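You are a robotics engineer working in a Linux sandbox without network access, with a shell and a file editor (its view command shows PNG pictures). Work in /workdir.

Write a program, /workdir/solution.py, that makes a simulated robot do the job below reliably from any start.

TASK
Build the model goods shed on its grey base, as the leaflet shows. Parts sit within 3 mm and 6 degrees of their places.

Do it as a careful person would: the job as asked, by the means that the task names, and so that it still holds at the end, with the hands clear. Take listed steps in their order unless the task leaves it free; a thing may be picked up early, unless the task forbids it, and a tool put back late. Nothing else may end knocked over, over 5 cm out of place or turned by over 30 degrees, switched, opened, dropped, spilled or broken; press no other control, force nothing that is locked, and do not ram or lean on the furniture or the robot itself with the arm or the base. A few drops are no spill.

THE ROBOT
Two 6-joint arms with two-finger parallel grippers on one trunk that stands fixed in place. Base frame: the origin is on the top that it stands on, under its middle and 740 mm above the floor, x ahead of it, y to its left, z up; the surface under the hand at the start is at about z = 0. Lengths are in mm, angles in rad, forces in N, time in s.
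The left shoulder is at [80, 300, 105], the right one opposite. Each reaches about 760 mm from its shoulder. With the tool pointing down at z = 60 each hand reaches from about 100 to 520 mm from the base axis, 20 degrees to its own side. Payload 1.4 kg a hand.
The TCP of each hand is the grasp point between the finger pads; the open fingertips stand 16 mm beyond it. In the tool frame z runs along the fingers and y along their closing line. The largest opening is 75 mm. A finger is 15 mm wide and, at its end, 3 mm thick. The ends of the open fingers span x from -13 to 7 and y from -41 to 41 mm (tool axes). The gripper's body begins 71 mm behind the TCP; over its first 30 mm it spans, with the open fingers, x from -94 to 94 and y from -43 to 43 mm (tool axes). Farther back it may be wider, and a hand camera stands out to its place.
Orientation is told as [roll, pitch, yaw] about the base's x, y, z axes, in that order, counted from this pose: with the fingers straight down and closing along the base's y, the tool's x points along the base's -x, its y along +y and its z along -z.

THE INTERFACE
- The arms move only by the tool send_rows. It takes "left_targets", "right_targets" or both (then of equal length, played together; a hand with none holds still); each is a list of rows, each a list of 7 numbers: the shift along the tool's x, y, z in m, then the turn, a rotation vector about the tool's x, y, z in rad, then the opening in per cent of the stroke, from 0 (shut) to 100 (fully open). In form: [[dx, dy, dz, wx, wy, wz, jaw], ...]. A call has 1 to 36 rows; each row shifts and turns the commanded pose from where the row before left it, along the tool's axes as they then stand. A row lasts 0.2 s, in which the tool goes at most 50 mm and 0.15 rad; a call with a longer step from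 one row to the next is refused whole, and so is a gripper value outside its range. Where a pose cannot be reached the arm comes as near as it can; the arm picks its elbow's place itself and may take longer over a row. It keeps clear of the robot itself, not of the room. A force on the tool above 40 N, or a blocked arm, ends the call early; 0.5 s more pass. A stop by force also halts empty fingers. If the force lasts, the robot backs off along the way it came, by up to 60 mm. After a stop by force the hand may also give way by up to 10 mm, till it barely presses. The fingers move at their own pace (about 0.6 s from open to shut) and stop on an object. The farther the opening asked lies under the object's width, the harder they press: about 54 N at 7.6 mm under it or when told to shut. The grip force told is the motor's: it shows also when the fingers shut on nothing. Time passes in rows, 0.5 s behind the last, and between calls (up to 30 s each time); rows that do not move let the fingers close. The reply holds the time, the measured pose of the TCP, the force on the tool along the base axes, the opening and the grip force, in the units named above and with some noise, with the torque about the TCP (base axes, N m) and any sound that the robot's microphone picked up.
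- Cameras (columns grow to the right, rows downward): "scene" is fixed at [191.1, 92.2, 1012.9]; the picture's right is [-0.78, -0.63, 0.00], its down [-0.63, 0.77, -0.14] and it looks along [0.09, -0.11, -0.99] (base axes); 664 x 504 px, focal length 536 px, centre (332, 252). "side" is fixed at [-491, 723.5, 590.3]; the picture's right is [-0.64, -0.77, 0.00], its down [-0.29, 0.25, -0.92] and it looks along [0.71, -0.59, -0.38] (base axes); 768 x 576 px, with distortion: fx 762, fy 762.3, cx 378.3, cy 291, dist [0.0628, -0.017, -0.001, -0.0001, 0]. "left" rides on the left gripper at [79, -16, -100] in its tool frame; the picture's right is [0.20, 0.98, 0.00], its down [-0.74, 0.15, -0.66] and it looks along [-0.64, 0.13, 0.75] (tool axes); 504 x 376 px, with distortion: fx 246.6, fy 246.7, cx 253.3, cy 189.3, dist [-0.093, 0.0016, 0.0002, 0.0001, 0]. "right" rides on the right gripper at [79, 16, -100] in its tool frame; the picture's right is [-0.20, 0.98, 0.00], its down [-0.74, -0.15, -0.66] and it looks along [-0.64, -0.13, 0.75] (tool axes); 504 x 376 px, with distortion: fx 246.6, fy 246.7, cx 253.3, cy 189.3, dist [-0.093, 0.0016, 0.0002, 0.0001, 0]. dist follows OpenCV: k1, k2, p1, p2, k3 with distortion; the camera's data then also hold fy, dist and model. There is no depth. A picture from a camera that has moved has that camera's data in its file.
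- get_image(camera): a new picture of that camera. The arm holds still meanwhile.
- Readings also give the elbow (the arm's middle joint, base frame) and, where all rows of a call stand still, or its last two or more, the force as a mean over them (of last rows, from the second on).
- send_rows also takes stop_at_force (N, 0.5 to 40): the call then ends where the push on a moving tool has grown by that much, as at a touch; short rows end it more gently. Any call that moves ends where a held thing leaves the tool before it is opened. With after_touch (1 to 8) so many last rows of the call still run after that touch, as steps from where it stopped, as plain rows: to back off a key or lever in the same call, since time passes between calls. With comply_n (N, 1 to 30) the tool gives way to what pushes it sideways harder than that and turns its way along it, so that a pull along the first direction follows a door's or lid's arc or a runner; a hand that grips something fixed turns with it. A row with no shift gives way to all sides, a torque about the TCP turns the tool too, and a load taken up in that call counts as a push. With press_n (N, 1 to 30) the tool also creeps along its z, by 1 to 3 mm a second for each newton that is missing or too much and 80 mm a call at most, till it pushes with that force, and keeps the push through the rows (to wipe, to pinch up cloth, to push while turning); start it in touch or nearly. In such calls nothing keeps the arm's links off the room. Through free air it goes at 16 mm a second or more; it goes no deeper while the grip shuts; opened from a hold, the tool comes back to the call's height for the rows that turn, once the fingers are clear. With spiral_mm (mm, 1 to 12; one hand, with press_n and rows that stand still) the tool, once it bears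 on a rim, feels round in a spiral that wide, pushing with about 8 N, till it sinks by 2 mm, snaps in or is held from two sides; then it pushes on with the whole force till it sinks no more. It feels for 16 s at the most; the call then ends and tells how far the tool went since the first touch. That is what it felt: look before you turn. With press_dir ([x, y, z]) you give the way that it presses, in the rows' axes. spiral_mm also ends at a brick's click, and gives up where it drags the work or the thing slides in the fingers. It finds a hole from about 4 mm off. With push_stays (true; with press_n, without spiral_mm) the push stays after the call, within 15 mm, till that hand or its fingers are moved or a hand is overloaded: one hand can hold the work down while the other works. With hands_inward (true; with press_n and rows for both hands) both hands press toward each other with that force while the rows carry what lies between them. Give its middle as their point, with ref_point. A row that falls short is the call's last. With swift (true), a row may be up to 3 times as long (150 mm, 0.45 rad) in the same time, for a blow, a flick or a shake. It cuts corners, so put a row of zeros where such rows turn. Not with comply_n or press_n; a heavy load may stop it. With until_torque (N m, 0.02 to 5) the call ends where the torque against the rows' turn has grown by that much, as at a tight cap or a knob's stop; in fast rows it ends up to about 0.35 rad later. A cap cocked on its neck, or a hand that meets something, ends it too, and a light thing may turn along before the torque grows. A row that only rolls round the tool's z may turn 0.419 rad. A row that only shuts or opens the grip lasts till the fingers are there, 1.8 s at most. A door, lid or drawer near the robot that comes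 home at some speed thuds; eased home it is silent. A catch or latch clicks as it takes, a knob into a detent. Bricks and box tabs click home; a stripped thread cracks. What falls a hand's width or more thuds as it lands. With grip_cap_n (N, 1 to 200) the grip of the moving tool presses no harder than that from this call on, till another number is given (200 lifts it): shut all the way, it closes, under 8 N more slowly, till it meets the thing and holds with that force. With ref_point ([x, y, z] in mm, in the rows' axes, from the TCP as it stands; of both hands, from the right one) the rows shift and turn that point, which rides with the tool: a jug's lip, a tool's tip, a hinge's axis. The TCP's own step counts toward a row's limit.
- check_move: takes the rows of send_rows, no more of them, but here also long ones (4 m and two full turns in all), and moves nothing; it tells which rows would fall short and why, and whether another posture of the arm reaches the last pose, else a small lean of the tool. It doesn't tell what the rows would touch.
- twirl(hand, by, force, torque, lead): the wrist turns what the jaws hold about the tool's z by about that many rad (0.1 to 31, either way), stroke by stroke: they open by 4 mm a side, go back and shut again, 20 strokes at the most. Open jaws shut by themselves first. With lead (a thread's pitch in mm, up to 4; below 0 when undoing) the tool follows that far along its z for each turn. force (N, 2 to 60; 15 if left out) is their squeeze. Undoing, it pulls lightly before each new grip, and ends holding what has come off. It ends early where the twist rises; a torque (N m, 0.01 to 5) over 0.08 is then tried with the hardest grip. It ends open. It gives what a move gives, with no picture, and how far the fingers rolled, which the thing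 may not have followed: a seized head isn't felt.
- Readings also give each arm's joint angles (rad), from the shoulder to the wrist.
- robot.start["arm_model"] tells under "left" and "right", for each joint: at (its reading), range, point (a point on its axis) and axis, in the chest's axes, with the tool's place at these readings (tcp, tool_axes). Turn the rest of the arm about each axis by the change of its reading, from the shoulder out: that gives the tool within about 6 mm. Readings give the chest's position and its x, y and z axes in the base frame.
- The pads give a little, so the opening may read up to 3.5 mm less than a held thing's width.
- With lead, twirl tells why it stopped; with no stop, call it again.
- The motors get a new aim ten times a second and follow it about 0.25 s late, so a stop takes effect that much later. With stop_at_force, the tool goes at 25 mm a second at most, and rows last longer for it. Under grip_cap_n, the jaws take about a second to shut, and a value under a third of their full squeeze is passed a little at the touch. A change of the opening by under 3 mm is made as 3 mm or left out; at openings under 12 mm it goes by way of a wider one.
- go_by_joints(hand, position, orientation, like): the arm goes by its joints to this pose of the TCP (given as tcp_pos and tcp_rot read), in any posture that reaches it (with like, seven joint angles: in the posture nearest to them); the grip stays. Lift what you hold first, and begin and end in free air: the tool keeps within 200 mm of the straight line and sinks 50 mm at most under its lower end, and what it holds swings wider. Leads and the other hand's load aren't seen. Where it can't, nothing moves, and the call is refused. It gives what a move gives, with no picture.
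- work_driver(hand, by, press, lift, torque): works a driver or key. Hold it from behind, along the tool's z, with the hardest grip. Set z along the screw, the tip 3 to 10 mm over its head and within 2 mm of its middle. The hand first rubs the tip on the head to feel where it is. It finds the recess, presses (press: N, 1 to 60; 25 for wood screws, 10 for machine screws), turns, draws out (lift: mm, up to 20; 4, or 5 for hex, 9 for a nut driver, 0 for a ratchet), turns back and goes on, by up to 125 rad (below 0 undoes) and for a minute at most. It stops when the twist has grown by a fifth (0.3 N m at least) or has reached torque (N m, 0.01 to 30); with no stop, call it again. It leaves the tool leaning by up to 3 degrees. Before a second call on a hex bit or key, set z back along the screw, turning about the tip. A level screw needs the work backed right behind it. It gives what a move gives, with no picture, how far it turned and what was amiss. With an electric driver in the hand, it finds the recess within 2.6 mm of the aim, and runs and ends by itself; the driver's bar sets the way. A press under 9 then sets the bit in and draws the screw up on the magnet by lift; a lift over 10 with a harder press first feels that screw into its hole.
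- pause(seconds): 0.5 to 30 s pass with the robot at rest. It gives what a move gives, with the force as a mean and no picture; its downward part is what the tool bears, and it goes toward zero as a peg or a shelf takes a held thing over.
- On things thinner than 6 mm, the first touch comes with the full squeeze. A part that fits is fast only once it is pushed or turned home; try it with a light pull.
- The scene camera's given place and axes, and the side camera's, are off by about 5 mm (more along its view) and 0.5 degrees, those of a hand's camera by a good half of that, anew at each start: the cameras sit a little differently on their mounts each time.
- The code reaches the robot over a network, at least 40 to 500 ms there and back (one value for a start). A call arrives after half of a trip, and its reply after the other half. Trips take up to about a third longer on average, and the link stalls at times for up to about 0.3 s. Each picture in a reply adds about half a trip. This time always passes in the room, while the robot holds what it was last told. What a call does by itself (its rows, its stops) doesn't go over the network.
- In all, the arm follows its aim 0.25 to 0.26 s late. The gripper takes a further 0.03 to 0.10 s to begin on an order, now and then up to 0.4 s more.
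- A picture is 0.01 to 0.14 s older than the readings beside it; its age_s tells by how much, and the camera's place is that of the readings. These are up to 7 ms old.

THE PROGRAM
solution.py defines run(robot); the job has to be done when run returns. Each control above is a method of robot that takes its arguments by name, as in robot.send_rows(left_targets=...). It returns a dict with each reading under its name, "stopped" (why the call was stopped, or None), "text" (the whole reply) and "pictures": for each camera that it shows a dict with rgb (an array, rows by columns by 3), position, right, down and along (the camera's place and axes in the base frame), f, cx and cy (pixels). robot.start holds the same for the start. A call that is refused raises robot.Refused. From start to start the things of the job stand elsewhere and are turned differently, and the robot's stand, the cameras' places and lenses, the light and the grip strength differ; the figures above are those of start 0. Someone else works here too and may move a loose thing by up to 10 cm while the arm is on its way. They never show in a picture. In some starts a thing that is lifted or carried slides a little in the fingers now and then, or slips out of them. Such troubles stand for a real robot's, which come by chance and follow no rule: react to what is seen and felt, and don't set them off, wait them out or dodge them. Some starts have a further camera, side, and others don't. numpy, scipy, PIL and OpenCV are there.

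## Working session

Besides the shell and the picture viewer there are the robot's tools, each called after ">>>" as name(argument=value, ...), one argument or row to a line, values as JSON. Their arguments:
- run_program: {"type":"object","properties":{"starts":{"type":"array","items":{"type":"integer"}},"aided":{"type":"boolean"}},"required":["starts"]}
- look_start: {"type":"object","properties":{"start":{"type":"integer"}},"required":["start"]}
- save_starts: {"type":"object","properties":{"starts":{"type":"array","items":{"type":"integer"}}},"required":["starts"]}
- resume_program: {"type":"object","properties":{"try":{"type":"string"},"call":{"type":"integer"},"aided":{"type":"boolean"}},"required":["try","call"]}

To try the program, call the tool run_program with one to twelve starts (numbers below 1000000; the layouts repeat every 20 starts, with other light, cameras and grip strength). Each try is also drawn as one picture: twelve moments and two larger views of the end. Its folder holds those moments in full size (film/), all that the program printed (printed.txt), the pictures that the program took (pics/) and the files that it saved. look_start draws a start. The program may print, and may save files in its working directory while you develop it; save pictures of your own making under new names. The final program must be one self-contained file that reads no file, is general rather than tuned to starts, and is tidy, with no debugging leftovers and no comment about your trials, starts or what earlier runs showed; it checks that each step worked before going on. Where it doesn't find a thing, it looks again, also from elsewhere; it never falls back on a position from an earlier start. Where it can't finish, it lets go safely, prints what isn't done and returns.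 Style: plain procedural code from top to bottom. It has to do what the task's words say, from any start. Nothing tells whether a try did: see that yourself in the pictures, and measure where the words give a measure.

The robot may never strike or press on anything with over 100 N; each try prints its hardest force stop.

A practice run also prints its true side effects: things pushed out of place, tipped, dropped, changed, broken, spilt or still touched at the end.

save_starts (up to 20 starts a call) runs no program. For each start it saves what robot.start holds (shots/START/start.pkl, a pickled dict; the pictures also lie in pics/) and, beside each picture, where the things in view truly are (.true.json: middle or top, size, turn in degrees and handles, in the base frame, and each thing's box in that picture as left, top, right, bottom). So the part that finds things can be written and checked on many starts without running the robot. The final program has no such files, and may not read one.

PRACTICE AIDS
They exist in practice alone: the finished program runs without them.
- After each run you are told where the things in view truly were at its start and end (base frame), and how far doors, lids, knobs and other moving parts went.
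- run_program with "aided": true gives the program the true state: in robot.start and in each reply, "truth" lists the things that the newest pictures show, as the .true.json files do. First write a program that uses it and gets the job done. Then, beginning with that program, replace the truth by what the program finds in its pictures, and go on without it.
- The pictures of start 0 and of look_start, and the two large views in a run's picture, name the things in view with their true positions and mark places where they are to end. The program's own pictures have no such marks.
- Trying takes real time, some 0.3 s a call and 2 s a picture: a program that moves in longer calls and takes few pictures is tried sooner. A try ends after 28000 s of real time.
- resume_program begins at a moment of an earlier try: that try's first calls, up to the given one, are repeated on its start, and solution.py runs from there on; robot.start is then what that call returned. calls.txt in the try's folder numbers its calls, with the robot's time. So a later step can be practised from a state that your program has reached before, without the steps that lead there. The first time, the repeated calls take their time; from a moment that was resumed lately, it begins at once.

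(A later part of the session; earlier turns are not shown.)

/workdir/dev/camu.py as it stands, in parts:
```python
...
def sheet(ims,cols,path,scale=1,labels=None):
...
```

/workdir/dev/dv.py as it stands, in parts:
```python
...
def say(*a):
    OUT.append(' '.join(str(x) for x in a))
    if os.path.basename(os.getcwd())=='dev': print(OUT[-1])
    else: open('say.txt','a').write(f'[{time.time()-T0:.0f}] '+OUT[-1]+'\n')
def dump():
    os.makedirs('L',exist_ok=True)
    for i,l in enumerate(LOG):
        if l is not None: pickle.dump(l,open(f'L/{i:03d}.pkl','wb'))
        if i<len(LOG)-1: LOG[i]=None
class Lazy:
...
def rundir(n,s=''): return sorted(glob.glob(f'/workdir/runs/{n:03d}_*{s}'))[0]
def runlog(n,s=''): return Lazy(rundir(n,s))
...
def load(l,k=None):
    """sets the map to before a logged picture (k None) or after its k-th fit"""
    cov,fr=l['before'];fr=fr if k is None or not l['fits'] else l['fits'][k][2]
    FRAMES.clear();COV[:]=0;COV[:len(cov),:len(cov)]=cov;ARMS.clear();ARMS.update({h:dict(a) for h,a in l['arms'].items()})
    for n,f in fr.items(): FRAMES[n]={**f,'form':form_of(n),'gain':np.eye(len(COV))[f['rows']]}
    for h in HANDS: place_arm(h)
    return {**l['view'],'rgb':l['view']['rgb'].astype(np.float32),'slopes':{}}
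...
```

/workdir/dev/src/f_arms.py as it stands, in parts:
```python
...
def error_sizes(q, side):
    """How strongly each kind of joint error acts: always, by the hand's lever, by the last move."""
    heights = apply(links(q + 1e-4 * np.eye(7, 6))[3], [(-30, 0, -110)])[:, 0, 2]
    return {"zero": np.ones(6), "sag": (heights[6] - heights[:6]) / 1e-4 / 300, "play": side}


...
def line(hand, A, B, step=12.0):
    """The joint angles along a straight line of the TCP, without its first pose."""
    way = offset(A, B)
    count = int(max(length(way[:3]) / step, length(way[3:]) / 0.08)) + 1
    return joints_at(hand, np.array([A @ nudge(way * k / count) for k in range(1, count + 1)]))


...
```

>>> run_program(
  starts=[2000,2001,2002,2003,2004,2005,2006,2007,2008,2009],
)

```text
start 2000: the program ran to its end; ended at 1644 s after 722 calls; force stops 0; side effects: none; picture: runs/028_start2000/film.png
truly, at the start (base frame, mm): goods shed base middle [387.0, -42.0, 10.0], turned 100.0 degrees; grooved timber post middle [260.0, -227.0, 41.0], turned -90.0 degrees; grooved timber post middle [260.0, -275.0, 41.0], turned -90.0 degrees; grooved timber post middle [260.0, -323.0, 41.0], turned -90.0 degrees; grooved timber post middle [310.0, -227.0, 41.0], turned -90.0 degrees; grooved timber post middle [310.0, -275.0, 41.0], turned -90.0 degrees; grooved timber post middle [310.0, -323.0, 41.0], turned -90.0 degrees; door panel middle [261.0, 127.0, 35.0], turned -90.0 degrees; window panel middle [307.0, 127.0, 35.0], turned -90.0 degrees; window panel middle [353.0, 127.0, 35.0], turned -90.0 degrees; plain brick panel middle [399.0, 127.0, 35.0], turned -90.0 degrees; plastered partition middle [261.0, 217.0, 50.0], turned -90.0 degrees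; brick gable middle [330.0, 217.0, 50.0], turned -90.0 degrees; brick gable middle [400.0, 217.0, 50.0], turned -90.0 degrees; ridge beam middle [136.0, 150.0, 8.0], turned 77.0 degrees; slate roof middle [436.0, -303.0, 26.0], turned -77.0 degrees
truly, at the end (base frame, mm): goods shed base middle [387.0, -42.0, 10.0], turned 100.0 degrees; grooved timber post middle [428.0, -45.0, 42.0], turned -80.0 degrees; grooved timber post middle [361.0, -126.0, 42.0], turned -80.0 degrees; grooved timber post middle [440.0, -113.0, 42.0], turned -80.0 degrees; grooved timber post middle [337.0, 8.0, 42.0], turned -80.0 degrees; grooved timber post middle [416.0, 22.0, 42.0], turned 10.0 degrees; grooved timber post middle [349.0, -59.0, 42.0], turned 10.0 degrees; door panel middle [434.0, -78.0, 49.0], turned -79.0 degrees; window panel middle [343.0, -26.0, 49.0], turned -80.0 degrees; window panel middle [422.0, -11.0, 49.0], turned -79.0 degrees; plain brick panel middle [355.0, -92.0, 49.0], turned -80.0 degrees; plastered partition middle [389.0, -52.0, 64.0], turned -170.0 degrees; brick gable middle [400.0, -120.0, 64.0], turned -170.0 degrees; brick gable middle [377.0, 16.0, 64.0], turned 10.0 degrees; ridge beam middle [389.0, -51.0, 106.0], turned 100.0 degrees; slate roof middle [389.0, -55.0, 101.0], turned 100.0 degrees
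The shed is built.

start 2001: the program ran to its end; ended at 1038 s after 515 calls; force stops 0; side effects: none; picture: runs/028_start2001/film.png
truly, at the start (base frame, mm): goods shed base middle [290.0, -27.0, 10.0], turned -3.0 degrees; grooved timber post middle [260.0, -227.0, 41.0], turned -90.0 degrees; grooved timber post middle [260.0, -275.0, 41.0], turned -90.0 degrees; grooved timber post middle [260.0, -323.0, 41.0], turned -90.0 degrees; grooved timber post middle [310.0, -227.0, 41.0], turned -90.0 degrees; grooved timber post middle [310.0, -275.0, 41.0], turned -90.0 degrees; grooved timber post middle [310.0, -323.0, 41.0], turned -90.0 degrees; door panel middle [261.0, 127.0, 35.0], turned -90.0 degrees; window panel middle [307.0, 127.0, 35.0], turned -90.0 degrees; window panel middle [353.0, 127.0, 35.0], turned -90.0 degrees; plain brick panel middle [399.0, 127.0, 35.0], turned -90.0 degrees; plastered partition middle [261.0, 217.0, 50.0], turned -90.0 degrees; brick gable middle [330.0, 217.0, 50.0], turned -90.0 degrees; brick gable middle [400.0, 217.0, 50.0], turned -90.0 degrees; ridge beam middle [523.0, 240.0, 8.0], turned 131.0 degrees; slate roof middle [439.0, -291.0, 26.0], turned 92.0 degrees
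truly, at the end (base frame, mm): goods shed base middle [290.0, -28.0, 10.0], turned -3.0 degrees; grooved timber post middle [278.0, -67.0, 42.0], turned 177.0 degrees; grooved timber post middle [214.0, 17.0, 42.0], turned 177.0 degrees; grooved timber post middle [210.0, -64.0, 42.0], turned 177.0 degrees; grooved timber post middle [350.0, 10.0, 42.0], turned -3.0 degrees; grooved timber post middle [346.0, -70.0, 42.0], turned 86.0 degrees; grooved timber post middle [282.0, 13.0, 42.0], turned 87.0 degrees; door panel middle [243.0, -65.0, 49.0], turned 178.0 degrees; window panel middle [316.0, 11.0, 49.0], turned -3.0 degrees; window panel middle [312.0, -68.0, 49.0], turned -3.0 degrees; plain brick panel middle [247.0, 15.0, 49.0], turned -3.0 degrees; plastered partition middle [280.0, -27.0, 64.0], turned -93.0 degrees; brick gable middle [212.0, -23.0, 64.0], turned -93.0 degrees; brick gable middle [348.0, -30.0, 64.0], turned -93.0 degrees; ridge beam middle [279.0, -27.0, 106.0], turned 177.0 degrees; slate roof middle [280.0, -26.0, 101.0], turned -3.0 degrees
The shed is built.

start 2002: the program ran to its end; ended at 1931 s after 818 calls; force stops 0; side effects: none; picture: runs/028_start2002/film.png
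truly, at the start (base frame, mm): goods shed base middle [338.0, -79.0, 10.0], turned -169.0 degrees; grooved timber post middle [210.0, -227.0, 41.0], turned -90.0 degrees; grooved timber post middle [210.0, -275.0, 41.0], turned -90.0 degrees; grooved timber post middle [210.0, -323.0, 41.0], turned -90.0 degrees; grooved timber post middle [260.0, -227.0, 41.0], turned -90.0 degrees; grooved timber post middle [260.0, -275.0, 41.0], turned -90.0 degrees; grooved timber post middle [260.0, -323.0, 41.0], turned -90.0 degrees; door panel middle [211.0, 127.0, 35.0], turned -90.0 degrees; window panel middle [257.0, 127.0, 35.0], turned -90.0 degrees; window panel middle [303.0, 127.0, 35.0], turned -90.0 degrees; plain brick panel middle [349.0, 127.0, 35.0], turned -90.0 degrees; plastered partition middle [211.0, 217.0, 50.0], turned -90.0 degrees; brick gable middle [280.0, 217.0, 50.0], turned -90.0 degrees; brick gable middle [350.0, 217.0, 50.0], turned -90.0 degrees; ridge beam middle [405.0, 216.0, 8.0], turned 98.0 degrees; slate roof middle [398.0, -280.0, 26.0], turned 102.0 degrees
truly, at the end (base frame, mm): goods shed base middle [338.0, -79.0, 10.0], turned -169.0 degrees; grooved timber post middle [341.0, -38.0, 42.0], turned -169.0 degrees; grooved timber post middle [422.0, -104.0, 42.0], turned -79.0 degrees; grooved timber post middle [408.0, -25.0, 42.0], turned 101.0 degrees; grooved timber post middle [288.0, -129.0, 42.0], turned 11.0 degrees; grooved timber post middle [274.0, -50.0, 42.0], turned 11.0 degrees; grooved timber post middle [356.0, -116.0, 42.0], turned 11.0 degrees; door panel middle [375.0, -32.0, 49.0], turned -169.0 degrees; window panel middle [323.0, -122.0, 49.0], turned -169.0 degrees; window panel middle [308.0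, -44.0, 49.0], turned -169.0 degrees; plain brick panel middle [389.0, -110.0, 49.0], turned -169.0 degrees; plastered partition middle [348.0, -77.0, 64.0], turned -79.0 degrees; brick gable middle [415.0, -64.0, 64.0], turned -79.0 degrees; brick gable middle [281.0, -90.0, 64.0], turned -79.0 degrees; ridge beam middle [348.0, -77.0, 106.0], turned 11.0 degrees; slate roof middle [350.0, -77.0, 101.0], turned -169.0 degrees
The shed is built.

start 2003: the program ran to its end; ended at 1424 s after 682 calls; force stops 0; side effects: none; picture: runs/028_start2003/film.png
truly, at the start (base frame, mm): goods shed base middle [248.0, -43.0, 10.0], turned -112.0 degrees; grooved timber post middle [260.0, -227.0, 41.0], turned -90.0 degrees; grooved timber post middle [260.0, -275.0, 41.0], turned -90.0 degrees; grooved timber post middle [260.0, -323.0, 41.0], turned -90.0 degrees; grooved timber post middle [310.0, -227.0, 41.0], turned -90.0 degrees; grooved timber post middle [310.0, -275.0, 41.0], turned -90.0 degrees; grooved timber post middle [310.0, -323.0, 41.0], turned -90.0 degrees; door panel middle [261.0, 127.0, 35.0], turned -90.0 degrees; window panel middle [307.0, 127.0, 35.0], turned -90.0 degrees; window panel middle [353.0, 127.0, 35.0], turned -90.0 degrees; plain brick panel middle [399.0, 127.0, 35.0], turned -90.0 degrees; plastered partition middle [261.0, 217.0, 50.0], turned -90.0 degrees; brick gable middle [330.0, 217.0, 50.0], turned -90.0 degrees; brick gable middle [400.0, 217.0, 50.0], turned -90.0 degrees; ridge beam middle [566.0, 231.0, 8.0], turned -169.0 degrees; slate roof middle [411.0, -306.0, 26.0], turned -104.0 degrees
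truly, at the end (base frame, mm): goods shed base middle [248.0, -42.0, 10.0], turned -112.0 degrees; grooved timber post middle [214.0, -18.0, 42.0], turned -22.0 degrees; grooved timber post middle [314.0, 16.0, 42.0], turned 159.0 degrees; grooved timber post middle [239.0, 45.0, 42.0], turned 158.0 degrees; grooved timber post middle [264.0, -111.0, 42.0], turned -22.0 degrees; grooved timber post middle [189.0, -81.0, 42.0], turned 158.0 degrees; grooved timber post middle [289.0, -48.0, 42.0], turned 69.0 degrees; door panel middle [227.0, 14.0, 49.0], turned -112.0 degrees; window panel middle [277.0, -79.0, 49.0], turned -111.0 degrees; window panel middle [202.0, -49.0, 49.0], turned -112.0 degrees; plain brick panel middle [301.0, -16.0, 49.0], turned -111.0 degrees; plastered partition middle [251.0, -32.0, 64.0], turned -22.0 degrees; brick gable middle [276.0, 31.0, 64.0], turned 158.0 degrees; brick gable middle [226.0, -96.0, 64.0], turned -22.0 degrees; ridge beam middle [251.0, -33.0, 106.0], turned 68.0 degrees; slate roof middle [250.0, -34.0, 101.0], turned -112.0 degrees
The shed is built.

start 2004: the program ran to its end; ended at 1311 s after 703 calls; force stops 0; side effects: none; picture: runs/028_start2004/film.png
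truly, at the start (base frame, mm): goods shed base middle [319.0, -47.0, 10.0], turned -105.0 degrees; grooved timber post middle [260.0, -227.0, 41.0], turned -90.0 degrees; grooved timber post middle [260.0, -275.0, 41.0], turned -90.0 degrees; grooved timber post middle [260.0, -323.0, 41.0], turned -90.0 degrees; grooved timber post middle [310.0, -227.0, 41.0], turned -90.0 degrees; grooved timber post middle [310.0, -275.0, 41.0], turned -90.0 degrees; grooved timber post middle [310.0, -323.0, 41.0], turned -90.0 degrees; door panel middle [261.0, 127.0, 35.0], turned -90.0 degrees; window panel middle [307.0, 127.0, 35.0], turned -90.0 degrees; window panel middle [353.0, 127.0, 35.0], turned -90.0 degrees; plain brick panel middle [399.0, 127.0, 35.0], turned -90.0 degrees; plastered partition middle [261.0, 217.0, 50.0], turned -90.0 degrees; brick gable middle [330.0, 217.0, 50.0], turned -90.0 degrees; brick gable middle [400.0, 217.0, 50.0], turned -90.0 degrees; ridge beam middle [503.0, 195.0, 8.0], turned -61.0 degrees; slate roof middle [435.0, -278.0, 26.0], turned -95.0 degrees
truly, at the end (base frame, mm): goods shed base middle [320.0, -47.0, 10.0], turned -105.0 degrees; grooved timber post middle [283.0, -27.0, 42.0], turned 165.0 degrees; grooved timber post middle [378.0, 19.0, 42.0], turned 75.0 degrees; grooved timber post middle [300.0, 39.0, 42.0], turned 165.0 degrees; grooved timber post middle [344.0, -113.0, 42.0], turned 75.0 degrees; grooved timber post middle [266.0, -93.0, 42.0], turned 75.0 degrees; grooved timber post middle [361.0, -47.0, 42.0], turned 74.0 degrees; door panel middle [292.0, 7.0, 49.0], turned -105.0 degrees; window panel middle [352.0, -81.0, 49.0], turned -105.0 degrees; window panel middle [275.0, -59.0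, 49.0], turned -104.0 degrees; plain brick panel middle [370.0, -14.0, 49.0], turned -105.0 degrees; plastered partition middle [321.0, -37.0, 64.0], turned -15.0 degrees; brick gable middle [339.0, 30.0, 64.0], turned 165.0 degrees; brick gable middle [304.0, -103.0, 64.0], turned -15.0 degrees; ridge beam middle [322.0, -35.0, 106.0], turned -105.0 degrees; slate roof middle [321.0, -37.0, 101.0], turned -105.0 degrees
The shed is built.

start 2005: the program ran to its end; ended at 1241 s after 526 calls; force stops 0; side effects: none; picture: runs/028_start2005/film.png
truly, at the start (base frame, mm): goods shed base middle [322.0, -41.0, 10.0], turned -160.0 degrees; grooved timber post middle [260.0, -227.0, 41.0], turned -90.0 degrees; grooved timber post middle [260.0, -275.0, 41.0], turned -90.0 degrees; grooved timber post middle [260.0, -323.0, 41.0], turned -90.0 degrees; grooved timber post middle [310.0, -227.0, 41.0], turned -90.0 degrees; grooved timber post middle [310.0, -275.0, 41.0], turned -90.0 degrees; grooved timber post middle [310.0, -323.0, 41.0], turned -90.0 degrees; door panel middle [261.0, 127.0, 35.0], turned -90.0 degrees; window panel middle [307.0, 127.0, 35.0], turned -90.0 degrees; window panel middle [353.0, 127.0, 35.0], turned -90.0 degrees; plain brick panel middle [399.0, 127.0, 35.0], turned -90.0 degrees; plastered partition middle [261.0, 217.0, 50.0], turned -90.0 degrees; brick gable middle [330.0, 217.0, 50.0], turned -90.0 degrees; brick gable middle [400.0, 217.0, 50.0], turned -90.0 degrees; ridge beam middle [547.0, 249.0, 8.0], turned 23.0 degrees; slate roof middle [431.0, -304.0, 26.0], turned -90.0 degrees
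truly, at the end (base frame, mm): goods shed base middle [322.0, -41.0, 10.0], turned -160.0 degrees; grooved timber post middle [318.0, 0.0, 42.0], turned 110.0 degrees; grooved timber post middle [409.0, -52.0, 42.0], turned 110.0 degrees; grooved timber post middle [382.0, 23.0, 42.0], turned -160.0 degrees; grooved timber post middle [281.0, -99.0, 42.0], turned -71.0 degrees; grooved timber post middle [254.0, -23.0, 42.0], turned 19.0 degrees; grooved timber post middle [345.0, -75.0, 42.0], turned 110.0 degrees; door panel middle [261.0, 127.0, 35.0], turned -90.0 degrees; window panel middle [307.0, 127.0, 35.0], turned -90.0 degrees; window panel middle [353.0, 127.0, 35.0], turned -90.0 degrees; plain brick panel middle [399.0, 127.0, 35.0], turned -90.0 degrees; plastered partition middle [332.0, -38.0, 64.0], turned -70.0 degrees; brick gable middle [396.0, -14.0, 64.0], turned -70.0 degrees; brick gable middle [400.0, 217.0, 50.0], turned -90.0 degrees; ridge beam middle [547.0, 249.0, 8.0], turned 23.0 degrees; slate roof middle [431.0, -304.0, 26.0], turned -90.0 degrees
Not done: gable 2, plain, window 1, door, window 2, beam, roof, chimney, vent, barrel, pot

start 2006: the program ran to its end; ended at 1651 s after 680 calls; force stops 0; side effects: none; picture: runs/028_start2006/film.png
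truly, at the start (base frame, mm): goods shed base middle [337.0, -46.0, 10.0], turned -89.0 degrees; grooved timber post middle [260.0, -227.0, 41.0], turned -90.0 degrees; grooved timber post middle [260.0, -275.0, 41.0], turned -90.0 degrees; grooved timber post middle [260.0, -323.0, 41.0], turned -90.0 degrees; grooved timber post middle [310.0, -227.0, 41.0], turned -90.0 degrees; grooved timber post middle [310.0, -275.0, 41.0], turned -90.0 degrees; grooved timber post middle [310.0, -323.0, 41.0], turned -90.0 degrees; door panel middle [261.0, 127.0, 35.0], turned -90.0 degrees; window panel middle [307.0, 127.0, 35.0], turned -90.0 degrees; window panel middle [353.0, 127.0, 35.0], turned -90.0 degrees; plain brick panel middle [399.0, 127.0, 35.0], turned -90.0 degrees; plastered partition middle [261.0, 217.0, 50.0], turned -90.0 degrees; brick gable middle [330.0, 217.0, 50.0], turned -90.0 degrees; brick gable middle [400.0, 217.0, 50.0], turned -90.0 degrees; ridge beam middle [583.0, 191.0, 8.0], turned -175.0 degrees; slate roof middle [430.0, -265.0, 26.0], turned -90.0 degrees
truly, at the end (base frame, mm): goods shed base middle [337.0, -46.0, 10.0], turned -89.0 degrees; grooved timber post middle [297.0, -37.0, 42.0], turned -90.0 degrees; grooved timber post middle [376.0, 32.0, 42.0], turned 1.0 degrees; grooved timber post middle [296.0, 31.0, 42.0], turned 1.0 degrees; grooved timber post middle [378.0, -105.0, 42.0], turned 1.0 degrees; grooved timber post middle [297.0, -106.0, 42.0], turned 1.0 degrees; grooved timber post middle [377.0, -36.0, 42.0], turned -90.0 degrees; door panel middle [297.0, -3.0, 49.0], turned -89.0 degrees; window panel middle [377.0, -71.0, 49.0], turned -90.0 degrees; window panel middle [297.0, -71.0, 49.0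], turned -90.0 degrees; plain brick panel middle [377.0, -3.0, 49.0], turned -89.0 degrees; plastered partition middle [338.0, -36.0, 64.0], turned 0.0 degrees; brick gable middle [337.0, 32.0, 64.0], turned -180.0 degrees; brick gable middle [338.0, -106.0, 64.0], turned 1.0 degrees; ridge beam middle [340.0, -38.0, 114.0], turned 73.0 degrees; slate roof middle [430.0, -265.0, 26.0], turned -90.0 degrees
Not done: beam, roof, chimney, vent, barrel, pot

start 2007: the program ran to its end; ended at 1436 s after 618 calls; force stops 0; side effects: none; picture: runs/028_start2007/film.png
truly, at the start (base frame, mm): goods shed base middle [259.0, 3.0, 10.0], turned -76.0 degrees; grooved timber post middle [260.0, -177.0, 41.0], turned -90.0 degrees; grooved timber post middle [260.0, -225.0, 41.0], turned -90.0 degrees; grooved timber post middle [260.0, -273.0, 41.0], turned -90.0 degrees; grooved timber post middle [310.0, -177.0, 41.0], turned -90.0 degrees; grooved timber post middle [310.0, -225.0, 41.0], turned -90.0 degrees; grooved timber post middle [310.0, -273.0, 41.0], turned -90.0 degrees; door panel middle [261.0, 177.0, 35.0], turned -90.0 degrees; window panel middle [307.0, 177.0, 35.0], turned -90.0 degrees; window panel middle [353.0, 177.0, 35.0], turned -90.0 degrees; plain brick panel middle [399.0, 177.0, 35.0], turned -90.0 degrees; plastered partition middle [261.0, 267.0, 50.0], turned -90.0 degrees; brick gable middle [330.0, 267.0, 50.0], turned -90.0 degrees; brick gable middle [400.0, 267.0, 50.0], turned -90.0 degrees; ridge beam middle [476.0, 180.0, 8.0], turned 97.0 degrees; slate roof middle [423.0, -244.0, 26.0], turned -90.0 degrees
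truly, at the end (base frame, mm): goods shed base middle [259.0, 3.0, 10.0], turned -76.0 degrees; grooved timber post middle [218.0, 3.0, 42.0], turned -76.0 degrees; grooved timber post middle [279.0, 89.0, 42.0], turned 14.0 degrees; grooved timber post middle [202.0, 69.0, 42.0], turned 104.0 degrees; grooved timber post middle [313.0, -43.0, 42.0], turned 104.0 degrees; grooved timber post middle [235.0, -63.0, 42.0], turned 104.0 degrees; grooved timber post middle [296.0, 23.0, 42.0], turned 104.0 degrees; door panel middle [210.0, 37.0, 49.0], turned -75.0 degrees; window panel middle [304.0, -11.0, 49.0], turned -76.0 degrees; window panel middle [227.0, -29.0, 49.0], turned 104.0 degrees; plain brick panel middle [287.0, 56.0, 49.0], turned -76.0 degrees; plastered partition middle [258.0, 13.0, 64.0], turned 14.0 degrees; brick gable middle [241.0, 79.0, 64.0], turned -166.0 degrees; brick gable middle [274.0, -53.0, 64.0], turned 14.0 degrees; ridge beam middle [258.0, 14.0, 106.0], turned -76.0 degrees; slate roof middle [258.0, 12.0, 101.0], turned -76.0 degrees
The shed is built.

start 2008: the program ran to its end; ended at 1725 s after 748 calls; force stops 0; side effects: none; picture: runs/028_start2008/film.png
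truly, at the start (base frame, mm): goods shed base middle [319.0, -52.0, 10.0], turned -84.0 degrees; grooved timber post middle [260.0, -227.0, 41.0], turned -90.0 degrees; grooved timber post middle [260.0, -275.0, 41.0], turned -90.0 degrees; grooved timber post middle [260.0, -323.0, 41.0], turned -90.0 degrees; grooved timber post middle [310.0, -227.0, 41.0], turned -90.0 degrees; grooved timber post middle [310.0, -275.0, 41.0], turned -90.0 degrees; grooved timber post middle [310.0, -323.0, 41.0], turned -90.0 degrees; door panel middle [261.0, 127.0, 35.0], turned -90.0 degrees; window panel middle [307.0, 127.0, 35.0], turned -90.0 degrees; window panel middle [353.0, 127.0, 35.0], turned -90.0 degrees; plain brick panel middle [399.0, 127.0, 35.0], turned -90.0 degrees; plastered partition middle [261.0, 217.0, 50.0], turned -90.0 degrees; brick gable middle [330.0, 217.0, 50.0], turned -90.0 degrees; brick gable middle [400.0, 217.0, 50.0], turned -90.0 degrees; ridge beam middle [464.0, 218.0, 8.0], turned -87.0 degrees; slate roof middle [431.0, -299.0, 26.0], turned -85.0 degrees
truly, at the end (base frame, mm): goods shed base middle [319.0, -52.0, 10.0], turned -84.0 degrees; grooved timber post middle [278.0, -46.0, 42.0], turned 96.0 degrees; grooved timber post middle [350.0, 30.0, 42.0], turned 97.0 degrees; grooved timber post middle [271.0, 21.0, 42.0], turned 96.0 degrees; grooved timber post middle [365.0, -105.0, 42.0], turned -84.0 degrees; grooved timber post middle [286.0, -114.0, 42.0], turned 7.0 degrees; grooved timber post middle [358.0, -37.0, 42.0], turned 6.0 degrees; door panel middle [275.0, -12.0, 49.0], turned -84.0 degrees; window panel middle [361.0, -72.0, 49.0], turned -84.0 degrees; window panel middle [281.0, -80.0, 49.0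], turned -83.0 degrees; plain brick panel middle [354.0, -3.0, 49.0], turned -84.0 degrees; plastered partition middle [318.0, -42.0, 64.0], turned 6.0 degrees; brick gable middle [310.0, 26.0, 64.0], turned -173.0 degrees; brick gable middle [326.0, -110.0, 64.0], turned -174.0 degrees; ridge beam middle [318.0, -40.0, 106.0], turned 97.0 degrees; slate roof middle [318.0, -41.0, 101.0], turned -83.0 degrees
The shed is built.

start 2009: the program ran to its end; ended at 1291 s after 604 calls; force stops 0; side effects: none; picture: runs/028_start2009/film.png
truly, at the start (base frame, mm): goods shed base middle [298.0, -68.0, 10.0], turned -90.0 degrees; grooved timber post middle [260.0, -227.0, 41.0], turned -90.0 degrees; grooved timber post middle [260.0, -275.0, 41.0], turned -90.0 degrees; grooved timber post middle [260.0, -323.0, 41.0], turned -90.0 degrees; grooved timber post middle [310.0, -227.0, 41.0], turned -90.0 degrees; grooved timber post middle [310.0, -275.0, 41.0], turned -90.0 degrees; grooved timber post middle [310.0, -323.0, 41.0], turned -90.0 degrees; door panel middle [261.0, 127.0, 35.0], turned -90.0 degrees; window panel middle [307.0, 127.0, 35.0], turned -90.0 degrees; window panel middle [353.0, 127.0, 35.0], turned -90.0 degrees; plain brick panel middle [399.0, 127.0, 35.0], turned -90.0 degrees; plastered partition middle [261.0, 217.0, 50.0], turned -90.0 degrees; brick gable middle [330.0, 217.0, 50.0], turned -90.0 degrees; brick gable middle [400.0, 217.0, 50.0], turned -90.0 degrees; ridge beam middle [518.0, 237.0, 8.0], turned 52.0 degrees; slate roof middle [423.0, -294.0, 26.0], turned -93.0 degrees
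truly, at the end (base frame, mm): goods shed base middle [298.0, -68.0, 10.0], turned -90.0 degrees; grooved timber post middle [258.0, -58.0, 42.0], turned 180.0 degrees; grooved timber post middle [337.0, 10.0, 42.0], turned 0.0 degrees; grooved timber post middle [257.0, 10.0, 42.0], turned 90.0 degrees; grooved timber post middle [338.0, -127.0, 42.0], turned 0.0 degrees; grooved timber post middle [258.0, -127.0, 42.0], turned 0.0 degrees; grooved timber post middle [338.0, -58.0, 42.0], turned 0.0 degrees; door panel middle [257.0, -24.0, 49.0], turned -90.0 degrees; window panel middle [338.0, -93.0, 49.0], turned -90.0 degrees; window panel middle [257.0, -93.0, 49.0], turned -90.0 degrees; plain brick panel middle [337.0, -24.0, 49.0], turned -89.0 degrees; plastered partition middle [298.0, -59.0, 64.0], turned 0.0 degrees; brick gable middle [297.0, 10.0, 64.0], turned -180.0 degrees; brick gable middle [298.0, -127.0, 64.0], turned 180.0 degrees; ridge beam middle [298.0, -56.0, 106.0], turned -90.0 degrees; slate roof middle [298.0, -58.0, 101.0], turned -90.0 degrees
The shed is built.
```

```bash
cd /workdir/dev; for d in ../runs/028*; do echo "== ${d: -4} $(tail -1 $d/say.txt | cut -c1-7) taps: $(grep TAPS $d/say.txt | awk '{s+=$NF; if($NF>3) printf "%s%s:%s ",$3,($4==$NF?"":$4),$NF} END{print "sum",s,"n",NR}')  slid $(grep -c 'NOTE slid' $d/say.txt)"; grep -e 'NOTE' -e '-> False' $d/say.txt | grep -v -e slid -e 'spot .* False' -e route | cut -c1-90 | head -9; done; ls ../runs/028_start2000 ../runs/028_start2000/film
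```

```text
== 2000 [1942]  taps: post5:4 barrel:6 sum 33 n 20  slid 8
[612] take right partition -> False 2.7s
[637] take right partition -> False 13.8s
[664] take right partition -> False 12.8s
[698] take right partition -> False 19.2s
[725] take right partition -> False 13.8s
[754] take right partition -> False 14.6s
[785] take right partition -> False 15.4s
[821] take right partition -> False 15.8s
[848] take right partition -> False 13.7s
== 2001 [1430]  taps: sum 23 n 19  slid 0
[1293] NOTE recheck gable 2 False [ 0.08  0.41  0.43 -0.19  0.08  0.23]
== 2002 [2601]  taps: pot:7 sum 41 n 21  slid 3
[1185] insert left gable 2 base -> False 292.4s
[1187] NOTE aside gable 2 wall rack [-69.  42.   4.]
[1603] insert right plain base -> False 220.7s
[1605] NOTE aside plain wall rack [ 69. -48.   4.]
[1717] NOTE recheck partition False [ 0.58 -0.14  0.15 -0.22 -0.    0.11]
[2321] pass_through left -> False 0.4s
[2337] NOTE recheck roof False [ 0.9   0.21 -0.22 -0.09 -0.04 -0.09]
[2358] take left pot -> False 12.1s
[2368] inspect pot -> False 10.0s
== 2003 [1870]  taps: sum 24 n 20  slid 6
[1536] insert right barrel base -> False 178.0s
[1538] NOTE aside barrel None [ 472.37 -202.76    0.  ]
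[1538] pass_through right -> False 0.5s
[1538] insert right barrel -> False 0.5s
[1538] NOTE aside barrel None [154.56  56.42   0.  ]
[1539] pass_through right -> False 0.5s
[1539] insert right barrel -> False 0.5s
[1539] NOTE aside barrel None [ 491.6  -197.34    0.  ]
[1540] pass_through right -> False 0.9s
== 2004 [1748]  taps: gable2:6 sum 28 n 20  slid 7
[672] NOTE recheck post 3 False [ 0.02  0.05  1.07  0.18 -0.09  0.05]
[964] NOTE recheck post 5 False [ 0.    0.14  1.26  0.    0.04 -0.21]
[1074] take right window 1 -> False 41.0s
[1105] take right window 1 -> False 25.3s
[1131] take right window 1 -> False 21.1s
[1158] take right window 1 -> False 21.2s
[1179] take right window 1 -> False 17.7s
[1199] take right window 1 -> False 15.7s
[1228] take right window 1 -> False 24.3s
== 2005 [1336]  taps: sum 14 n 8  slid 1
[664] NOTE recheck post 3 False [ 0.05 -0.04  0.82  0.03 -0.02  0.17]
[776] take right gable 2 -> False 38.2s
[825] take right gable 2 -> False 34.0s
[873] take right gable 2 -> False 33.9s
[930] take right gable 2 -> False 38.4s
[996] take right gable 2 -> False 45.0s
[1050] take right gable 2 -> False 36.9s
[1101] take right gable 2 -> False 34.0s
[1146] take right gable 2 -> False 29.5s
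== 2006 [2140]  taps: beam:4 sum 25 n 15  slid 1
[728] NOTE recheck post 3 False [-0.02 -0.15  1.33 -0.07  0.05 -0.61]
[1003] take right window 1 -> False 42.8s
[1413] insert left window 2 base -> False 223.3s
[1416] NOTE aside window 2 wall rack [69. 42.  4.]
[1462] NOTE dropped window 2 [405.45 216.7   59.16] stopped in row 6 (left hand): the held
[1463] insert left window 2 base -> False 0.0s
[1562] NOTE recheck plain False [ 0.45 -0.58  0.14  0.05  0.15 -0.21]
[1755] take right beam -> False 29.8s
[1774] inspect beam -> False 19.5s
== 2007 [1853]  taps: sum 24 n 20  slid 0
[241] inspect chimney -> False 16.5s
[1106] NOTE recheck post 1 False [ 0.15  0.07  1.35 -0.01 -0.03 -0.2 ]
[1362] insert left window 2 base -> False 230.6s
[1364] NOTE aside window 2 wall rack [-69.  42.   4.]
[1444] NOTE recheck partition False [ 0.51  0.01  0.28 -0.05  0.01  0.12]
[1655] take left vent -> False 21.8s
== 2008 [2029]  taps: window2:6 sum 30 n 19  slid 5
[782] take right gable 2 -> False 33.2s
[832] take right gable 2 -> False 33.7s
[886] take right gable 2 -> False 37.9s
[953] take right gable 2 -> False 47.3s
[1192] take right window 1 -> False 35.1s
[1218] take right window 1 -> False 22.0s
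[1265] take right window 1 -> False 34.9s
[1317] take right window 1 -> False 36.1s
[1340] take right window 1 -> False 19.0s
== 2009 [1696]  taps: window2:4 sum 29 n 19  slid 2
[699] NOTE recheck post 1 False [ 0.16  0.02  1.19  0.09 -0.07 -0.25]
[1173] NOTE recheck partition False [ 0.59 -0.56  0.22 -0.03 -0.02  0.07]
[1249] NOTE dropped roof [ 427.13 -295.88  100.47] stopped in row 14 (right hand): the hel
[1250] insert right roof base -> False 0.0s
[1392] take left chimney -> False 30.3s
[1568] NOTE recheck post 6 False [-0.25 -0.17  0.94  0.07  0.01 -0.07]
../runs/028_start2000:
L
calls.txt
ck_0.pkl
ck_1.pkl
ck_10.pkl
ck_11.pkl
ck_12.pkl
ck_13.pkl
ck_14.pkl
ck_15.pkl
ck_16.pkl
ck_17.pkl
ck_18.pkl
ck_2.pkl
ck_3.pkl
ck_4.pkl
ck_5.pkl
ck_6.pkl
ck_7.pkl
ck_8.pkl
ck_9.pkl
film
film.png
pics
printed.txt
say.txt
solution.py

../runs/028_start2000/film:
00_0s.png
01_64s.png
02_125s.png
03_184s.png
04_259s.png
05_404s.png
06_573s.png
07_892s.png
08_1047s.png
09_1234s.png
10_1526s.png
11_1644s.png
```

```bash
cd /workdir/runs; F='grep -v -e " fit " -e route -e pass_through.*True -e viewpoint -e plan_move -e locate.*True -e inspect.*True -e spot.*True -e share'; sed -n '/CHECKPOINT 6 /,/CHECKPOINT 7 /p' 028_start2000/say.txt | eval $F | cut -c1-120 | head -14; echo;  sed -n '/CHECKPOINT 10 /,/CHECKPOINT 11 /p' 028_start2004/say.txt | eval $F | cut -c1-120 | head -16; echo; sed -n '/CHECKPOINT 8 /,$p' 028_start2005/say.txt | eval $F | cut -c1-120 | head -20; echo; sed -n '/CHECKPOINT 10 /,/CHECKPOINT 11 /p' 028_start2008/say.txt | eval $F | cut -c1-120 | head -16
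```

```text
[609] CHECKPOINT 6 clock 391.9
[609] STEP partition right 0.65 tilt 40 [ 0.  0. 66.] 5.5 1.0 base [-10.   0.  18.] 0
[612] spot partition -> False 0.1s
[612] take right partition -> False 2.7s
[612]   seated? partition False [-77.46 286.91 -13.32  -0.1   -0.07  80.01] [0.33 0.35 0.2  0.15 0.14 0.15]
[624] STEP partition right 0.65 tilt 40 [ 0.  0. 66.] 5.5 1.0 base [-10.   0.  18.] 0
[635]   approach 54 [-0.07 -5.6  -0.05  0.44 -0.25  0.23] [0.57 0.35 0.31 0.18 0.17 0.29]
[637] spot partition -> False 0.1s
[637] take right partition -> False 13.8s
[637]   seated? partition False [-77.16 287.05 -13.36  -0.09  -0.08  79.87] [0.32 0.36 0.2  0.14 0.13 0.24]
[651] STEP partition right 0.65 tilt 40 [ 0.  0. 66.] 5.5 1.0 base [-10.   0.  18.] 0
[664] spot partition -> False 0.1s
[664] take right partition -> False 12.8s
[664]   seated? partition False [-77.13 287.19 -13.43  -0.11  -0.08  80.01] [0.28 0.33 0.2  0.13 0.12 0.21]

[1032] CHECKPOINT 10 clock 695.2
[1033] STEP window 1 right 0.66 tilt 20 [-2.74  0.   60.52] 5.5 0.75 base [24. 40. 18.] 0
[1050]   approach 29 [ 6.87 -0.63 -2.85 -0.26  0.46  0.68] [0.37 0.17 0.33 0.13 0.12 0.16]
[1053]   approach 29 [-2.5   3.97 -5.85  0.05 -0.64 -0.23] [0.36 0.16 0.33 0.12 0.11 0.16]
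[1056]   approach 29 [-2.75  3.17 -6.17  0.1  -0.72 -0.65] [0.36 0.16 0.33 0.12 0.11 0.16]
[1059]   approach 29 [-2.5   3.05 -6.12  0.16 -0.71 -0.35] [0.35 0.16 0.33 0.12 0.11 0.15]
[1059]   approach 0 [ 6.96  2.91 20.79  0.16 -0.71 -0.35] [0.35 0.16 0.33 0.12 0.11 0.15]
[1061]   approach 0 [-2.29  1.86 -4.96  0.3  -0.85 -0.25] [0.35 0.14 0.33 0.12 0.11 0.16]
[1064]   approach 0 [-2.19  1.64 -4.91  0.3  -0.85 -0.25] [0.34 0.13 0.32 0.11 0.11 0.15]
[1066]   approach 0 [-2.19  1.42 -4.9   0.32 -0.86 -0.21] [0.33 0.13 0.32 0.11 0.1  0.15]
[1068]   approach 0 [-2.38  1.23 -4.92  0.41 -0.85 -0.22] [0.33 0.12 0.31 0.11 0.1  0.15]
[1071]   opening 20.9 5.5
[1074] take right window 1 -> False 41.0s
[1074]   seated? window 1 False [189.64  95.14 -13.89   0.01  -0.03  14.3 ] [0.12 0.17 0.11 0.09 0.08 0.11]
[1079] STEP window 1 right 0.66 tilt 20 [-2.74  0.   60.52] 5.5 0.75 base [24. 40. 18.] 0
[1084]   approach 29 [ 3.07 -0.41  4.84 -0.3   0.27 -0.04] [0.37 0.2  0.33 0.12 0.11 0.31]

[738] CHECKPOINT 8 clock 537.7
[738] STEP gable 2 right 0.47 tilt 50 [-8.  0. 66.] 5.5 0.99 base [58.  0. 18.] 0
[753]   approach 54 [ 7.23 -4.95 -0.84 -0.05  0.36  1.03] [0.8  0.33 0.38 0.17 0.17 0.2 ]
[756]   approach 54 [-8.93 -0.03 -4.48  0.11 -1.19 -0.56] [0.61 0.26 0.26 0.16 0.15 0.17]
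[758]   approach 54 [ 5.17  3.08  2.63 -0.79  0.67  0.4 ] [0.63 0.31 0.28 0.16 0.15 0.16]
[761]   approach 54 [ 2.58  1.1   1.67 -0.27  0.31  0.01] [0.62 0.29 0.27 0.16 0.15 0.15]
[761]   approach 0 [44.31  1.21 36.26 -0.27  0.31  0.01] [0.62 0.29 0.27 0.16 0.15 0.15]
[764]   approach 0 [-7.18 -0.19 -4.68  0.47 -0.81 -0.65] [0.5  0.19 0.21 0.15 0.13 0.15]
[766]   approach 0 [-7.09 -0.11 -4.54  0.49 -0.76 -0.6 ] [0.48 0.18 0.2  0.14 0.13 0.14]
[769]   approach 0 [-6.94 -0.13 -4.45  0.41 -0.78 -0.56] [0.49 0.18 0.21 0.14 0.13 0.14]
[772]   approach 0 [-6.86 -0.13 -4.37  0.41 -0.77 -0.55] [0.48 0.17 0.2  0.14 0.13 0.14]
[774]   opening 20.9 5.5
[776] take right gable 2 -> False 38.2s
[776]   seated? gable 2 False [ 216.41 -219.42  -13.82    0.06    0.    -19.88] [0.41 0.64 0.21 0.09 0.1  0.12]
[791] STEP gable 2 right 0.47 tilt 50 [-8.  0. 66.] 5.5 0.99 base [58.  0. 18.] 0
[806]   approach 54 [ 8.29 -3.22  3.9  -0.12  1.07  1.09] [0.69 0.34 0.34 0.16 0.17 0.19]
[808]   approach 54 [ 5.94  0.48  5.72 -0.51  0.86  0.41] [0.66 0.31 0.31 0.15 0.16 0.16]
[810]   approach 54 [ 2.5   0.11  4.06 -0.37  0.09 -0.14] [0.62 0.3  0.28 0.15 0.16 0.16]
[810]   approach 0 [44.11  0.16 38.81 -0.37  0.09 -0.14] [0.62 0.3  0.28 0.15 0.16 0.16]
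[814]   approach 0 [-8.29  0.13 -5.77  0.24 -0.69 -0.65] [0.52 0.19 0.22 0.14 0.13 0.16]

[1157] CHECKPOINT 10 clock 944.4
[1157] STEP window 1 right 0.65 tilt 20 [-2.74  0.   60.52] 5.5 0.75 base [24. 40. 18.] 0
[1171]   approach 29 [ 4.   -1.64  1.52  0.12  0.69  0.12] [0.38 0.19 0.34 0.16 0.14 0.18]
[1174]   approach 29 [-3.6   0.37 -2.59  0.26 -0.54 -0.19] [0.36 0.18 0.34 0.15 0.13 0.17]
[1177]   approach 29 [-2.66  0.55  0.96  0.05 -0.5  -0.24] [0.36 0.18 0.34 0.15 0.13 0.17]
[1177]   approach 0 [ 6.84  0.44 27.83  0.05 -0.5  -0.24] [0.36 0.18 0.34 0.15 0.13 0.17]
[1180]   approach 0 [-3.96  0.45 -4.    0.71 -1.05 -0.49] [0.34 0.16 0.33 0.14 0.13 0.17]
[1183]   approach 0 [-4.3   0.3  -4.7   0.74 -1.08 -0.5 ] [0.33 0.15 0.32 0.14 0.12 0.17]
[1185]   approach 0 [-4.41  0.24 -4.62  0.73 -1.08 -0.51] [0.33 0.15 0.32 0.14 0.12 0.17]
[1187]   approach 0 [-4.49  0.11 -4.52  0.71 -1.07 -0.51] [0.33 0.14 0.32 0.13 0.12 0.17]
[1190]   opening 20.1 5.5
[1192] take right window 1 -> False 35.1s
[1192]   seated? window 1 False [202.98  30.37 -13.75   0.12   0.01  -6.7 ] [0.15 0.19 0.13 0.12 0.1  0.11]
[1196] STEP window 1 right 0.65 tilt 20 [-2.74  0.   60.52] 5.5 0.75 base [24. 40. 18.] 0
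[1199]   approach 28 [-0.94  1.81  3.69 -0.18  0.15 -0.27] [0.42 0.2  0.34 0.14 0.13 0.24]
[1202]   approach 28 [-0.7   2.29  2.96 -0.29  0.01 -0.31] [0.41 0.19 0.34 0.13 0.12 0.22]
```

```bash
cd /workdir/dev; cat > t15.py <<'E'
from dv import *
import re
n,st,t0,t1=int(sys.argv[1]),sys.argv[2],int(sys.argv[3]),int(sys.argv[4]);L=runlog(n,st)
pics=sorted({int(m[2]) for l in open(rundir(n,st)+'/say.txt') if (m:=re.match(r'\[(\d+)\]   fit (\d+)',l)) and t0<=int(m[1])<=t1})
np.set_printoptions(precision=0,linewidth=220,sign=' ')
for i in pics:
    l=L[i];a=l['arms'][l['hand']];f=lambda x:' '.join(f'{v*1000:4.0f}' for v in x)
    print(i,'read',f(a['read']),'| aim-read',f(a['aim']-a['read']),'| side',''.join('-0+'[int(s)+1] for s in a['side']),'| band',f(a['band'][:4]),'| bias',f(a['bias'][:4]))
E
python t15.py 28 2005 750 774; python t15.py 28 2004 1048 1070;  python t15.py 28 2008 1168 1188
```

```text
82 read  892  891  685  739  535  429 | aim-read  -10   10   -5   -3   16   10 | side ++--++ | band    2   15   15    9 | bias   -3   -2   -6    5
83 read  877  897  714  738  534  424 | aim-read   -9    8   -9   -3   21   -9 | side -++-+- | band    3   14   14    9 | bias   -4   -3   -8    5
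84 read  876  893  678  735  537  422 | aim-read   -7  -18   -3   -0   20   -7 | side ----+- | band    3   14   13    9 | bias   -4   -3   -6    5
85 read  876  892  689  739  543  421 | aim-read   -8   14    7   19   16   -5 | side -++++- | band    3   14   13   10 | bias   -4   -2   -6    6
86 read  881  872  970  502  545  425 | aim-read   -1  -32   11  -14   14    9 | side +-+-++ | band    3   14   13   10 | bias   -4   -2   -6    6
87 read  880  872  971  501  543  425 | aim-read   -1  -33   10  -10   -9    8 | side +-+--+ | band    3   14   13   10 | bias   -4   -2   -6    6
88 read  881  870  974  499  541  424 | aim-read   -1  -31    8   -9   -6    9 | side +-+--+ | band    3   14   13   10 | bias   -4   -2   -6    6
89 read  881  870  974  499  541  424 | aim-read   -1  -32   10  -11   -6    9 | side +-+--+ | band    3   14   13   10 | bias   -4   -2   -6    6
90 read  880  871  971  501  543  426 | aim-read   -1  -32   12  -13   -8    7 | side +-+--+ | band    3   14   13   10 | bias   -4   -2   -6    6
113 read  998  819  791 1262  231  500 | aim-read    0   -7   14   -7    8   11 | side ++--++ | band    5   14   14   11 | bias   -1   -4   -0    4
114 read  980  816  815 1260  231  502 | aim-read   -4  -36   25   -9   10    9 | side --+-++ | band    5   14   15   11 | bias   -1   -6    2    4
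115 read  987  815  819 1260  232  494 | aim-read    7  -41   29  -12   12   -2 | side +-+-+- | band    5   15   16   12 | bias    0   -7    3    3
116 read  987  817  814 1264  233  500 | aim-read   10  -47   37  -17   12   10 | side +-+-++ | band    6   16   17   13 | bias    1   -9    5    1
117 read  990  796  958 1142  232  500 | aim-read    9  -48   42  -25   14   11 | side +-+-++ | band    6   16   17   13 | bias    1   -9    5    1
118 read  991  796  958 1142  232  499 | aim-read    9  -49   44  -26   13   11 | side +-+-++ | band    6   16   17   13 | bias    1   -9    5    1
119 read  991  796  959 1142  232  500 | aim-read    9  -48   42  -26   13   11 | side +-+-++ | band    6   16   17   13 | bias    1   -9    5    1
120 read  991  796  960 1142  234  501 | aim-read    9  -48   42  -26   11   10 | side +-+-++ | band    6   16   17   13 | bias    1   -9    5    1
126 read 1011  787  831 1209  235  524 | aim-read   -1   24  -18    1    2   13 | side ++--++ | band    3   18   14   12 | bias   -3    6   -9   12
127 read 1003  788  854 1207  226  528 | aim-read   -4   23   -8    3  -11    9 | side -++--+ | band    2   18   13   12 | bias   -2    6  -11   12
128 read 1008  788  837 1221  223  525 | aim-read    1   22  -20   13   -9   -9 | side ++-+-- | band    3   18   13   11 | bias   -2    6  -10   10
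129 read 1006  781  978 1096  230  523 | aim-read    5  -26   11  -16    4   -7 | side +-+-+- | band    3   18   13   11 | bias   -2    6  -10   10
130 read 1006  782  979 1096  228  523 | aim-read    4  -33   19  -21  -15   -7 | side +-+--- | band    3   18   13   11 | bias   -2    6  -10   10
131 read 1006  782  979 1096  228  523 | aim-read    4  -32   16  -19  -15   -8 | side +-+--- | band    3   18   13   11 | bias   -2    6  -10   10
132 read 1006  781  980 1096  228  523 | aim-read    4  -30   14  -18  -15   -8 | side +-+--- | band    3   18   13   11 | bias   -2    6  -10   10
```

```bash
cd /workdir/dev; cat > t16.py <<'E'
from dv import *
D={}
for d in sorted(glob.glob('/workdir/runs/028*')):
    L=Lazy(d);rows=[]
    for i in range(len(L)):
        l=L[i];h=l['hand']
        if h=='scene': continue
        a=l['arms'][h];rows.append(np.r_[i,h=='left',a['held'] is not None,a['read'],a['aim']-a['read'],a['side'],a['band'],a['bias'],a['q']])
    D[d[-4:]]=np.array(rows)
pickle.dump(D,open('trail.pkl','wb'))
E
python t16.py; cat > t17.py <<'E'
from dv import *
D=pickle.load(open('trail.pkl','rb'));ims=[]
for st in ('2004','2005','2008','2001'):
    R=D[st];R=R[R[:,1]==0];q,tr,sd=R[:,3:9],R[:,9:15],R[:,15:21]
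    lever=np.array([error_sizes(x,0)['sag'] for x in q])
    for j in (1,2,3):
        for x in (np.arange(len(R))/len(R),np.abs(lever[:,j])/(2,2,1.2,.6)[j]):
            im=np.full((240,220,3),255,np.uint8)
            for k in range(-60,61,20): cv2.line(im,(0,120-2*k),(220,120-2*k),(200,200,200) if k else (0,0,0))
            for a,b,s in zip(x,tr[:,j],sd[:,j]): cv2.circle(im,(int(a*215),int(120-2000*b)),2,(255,0,0) if s>0 else (0,0,255) if s<0 else (0,160,0),-1)
            im[:,-1]=0;im[-1]=0;ims.append(im)
sheet(ims,6,'/workdir/v/a.png',1,[f'{s} q{j} {w}' for s in ('2004','2005','2008','2001') for j in (1,2,3) for w in ('t','lever')])
E
python t17.py
```

```text
(no output)
```

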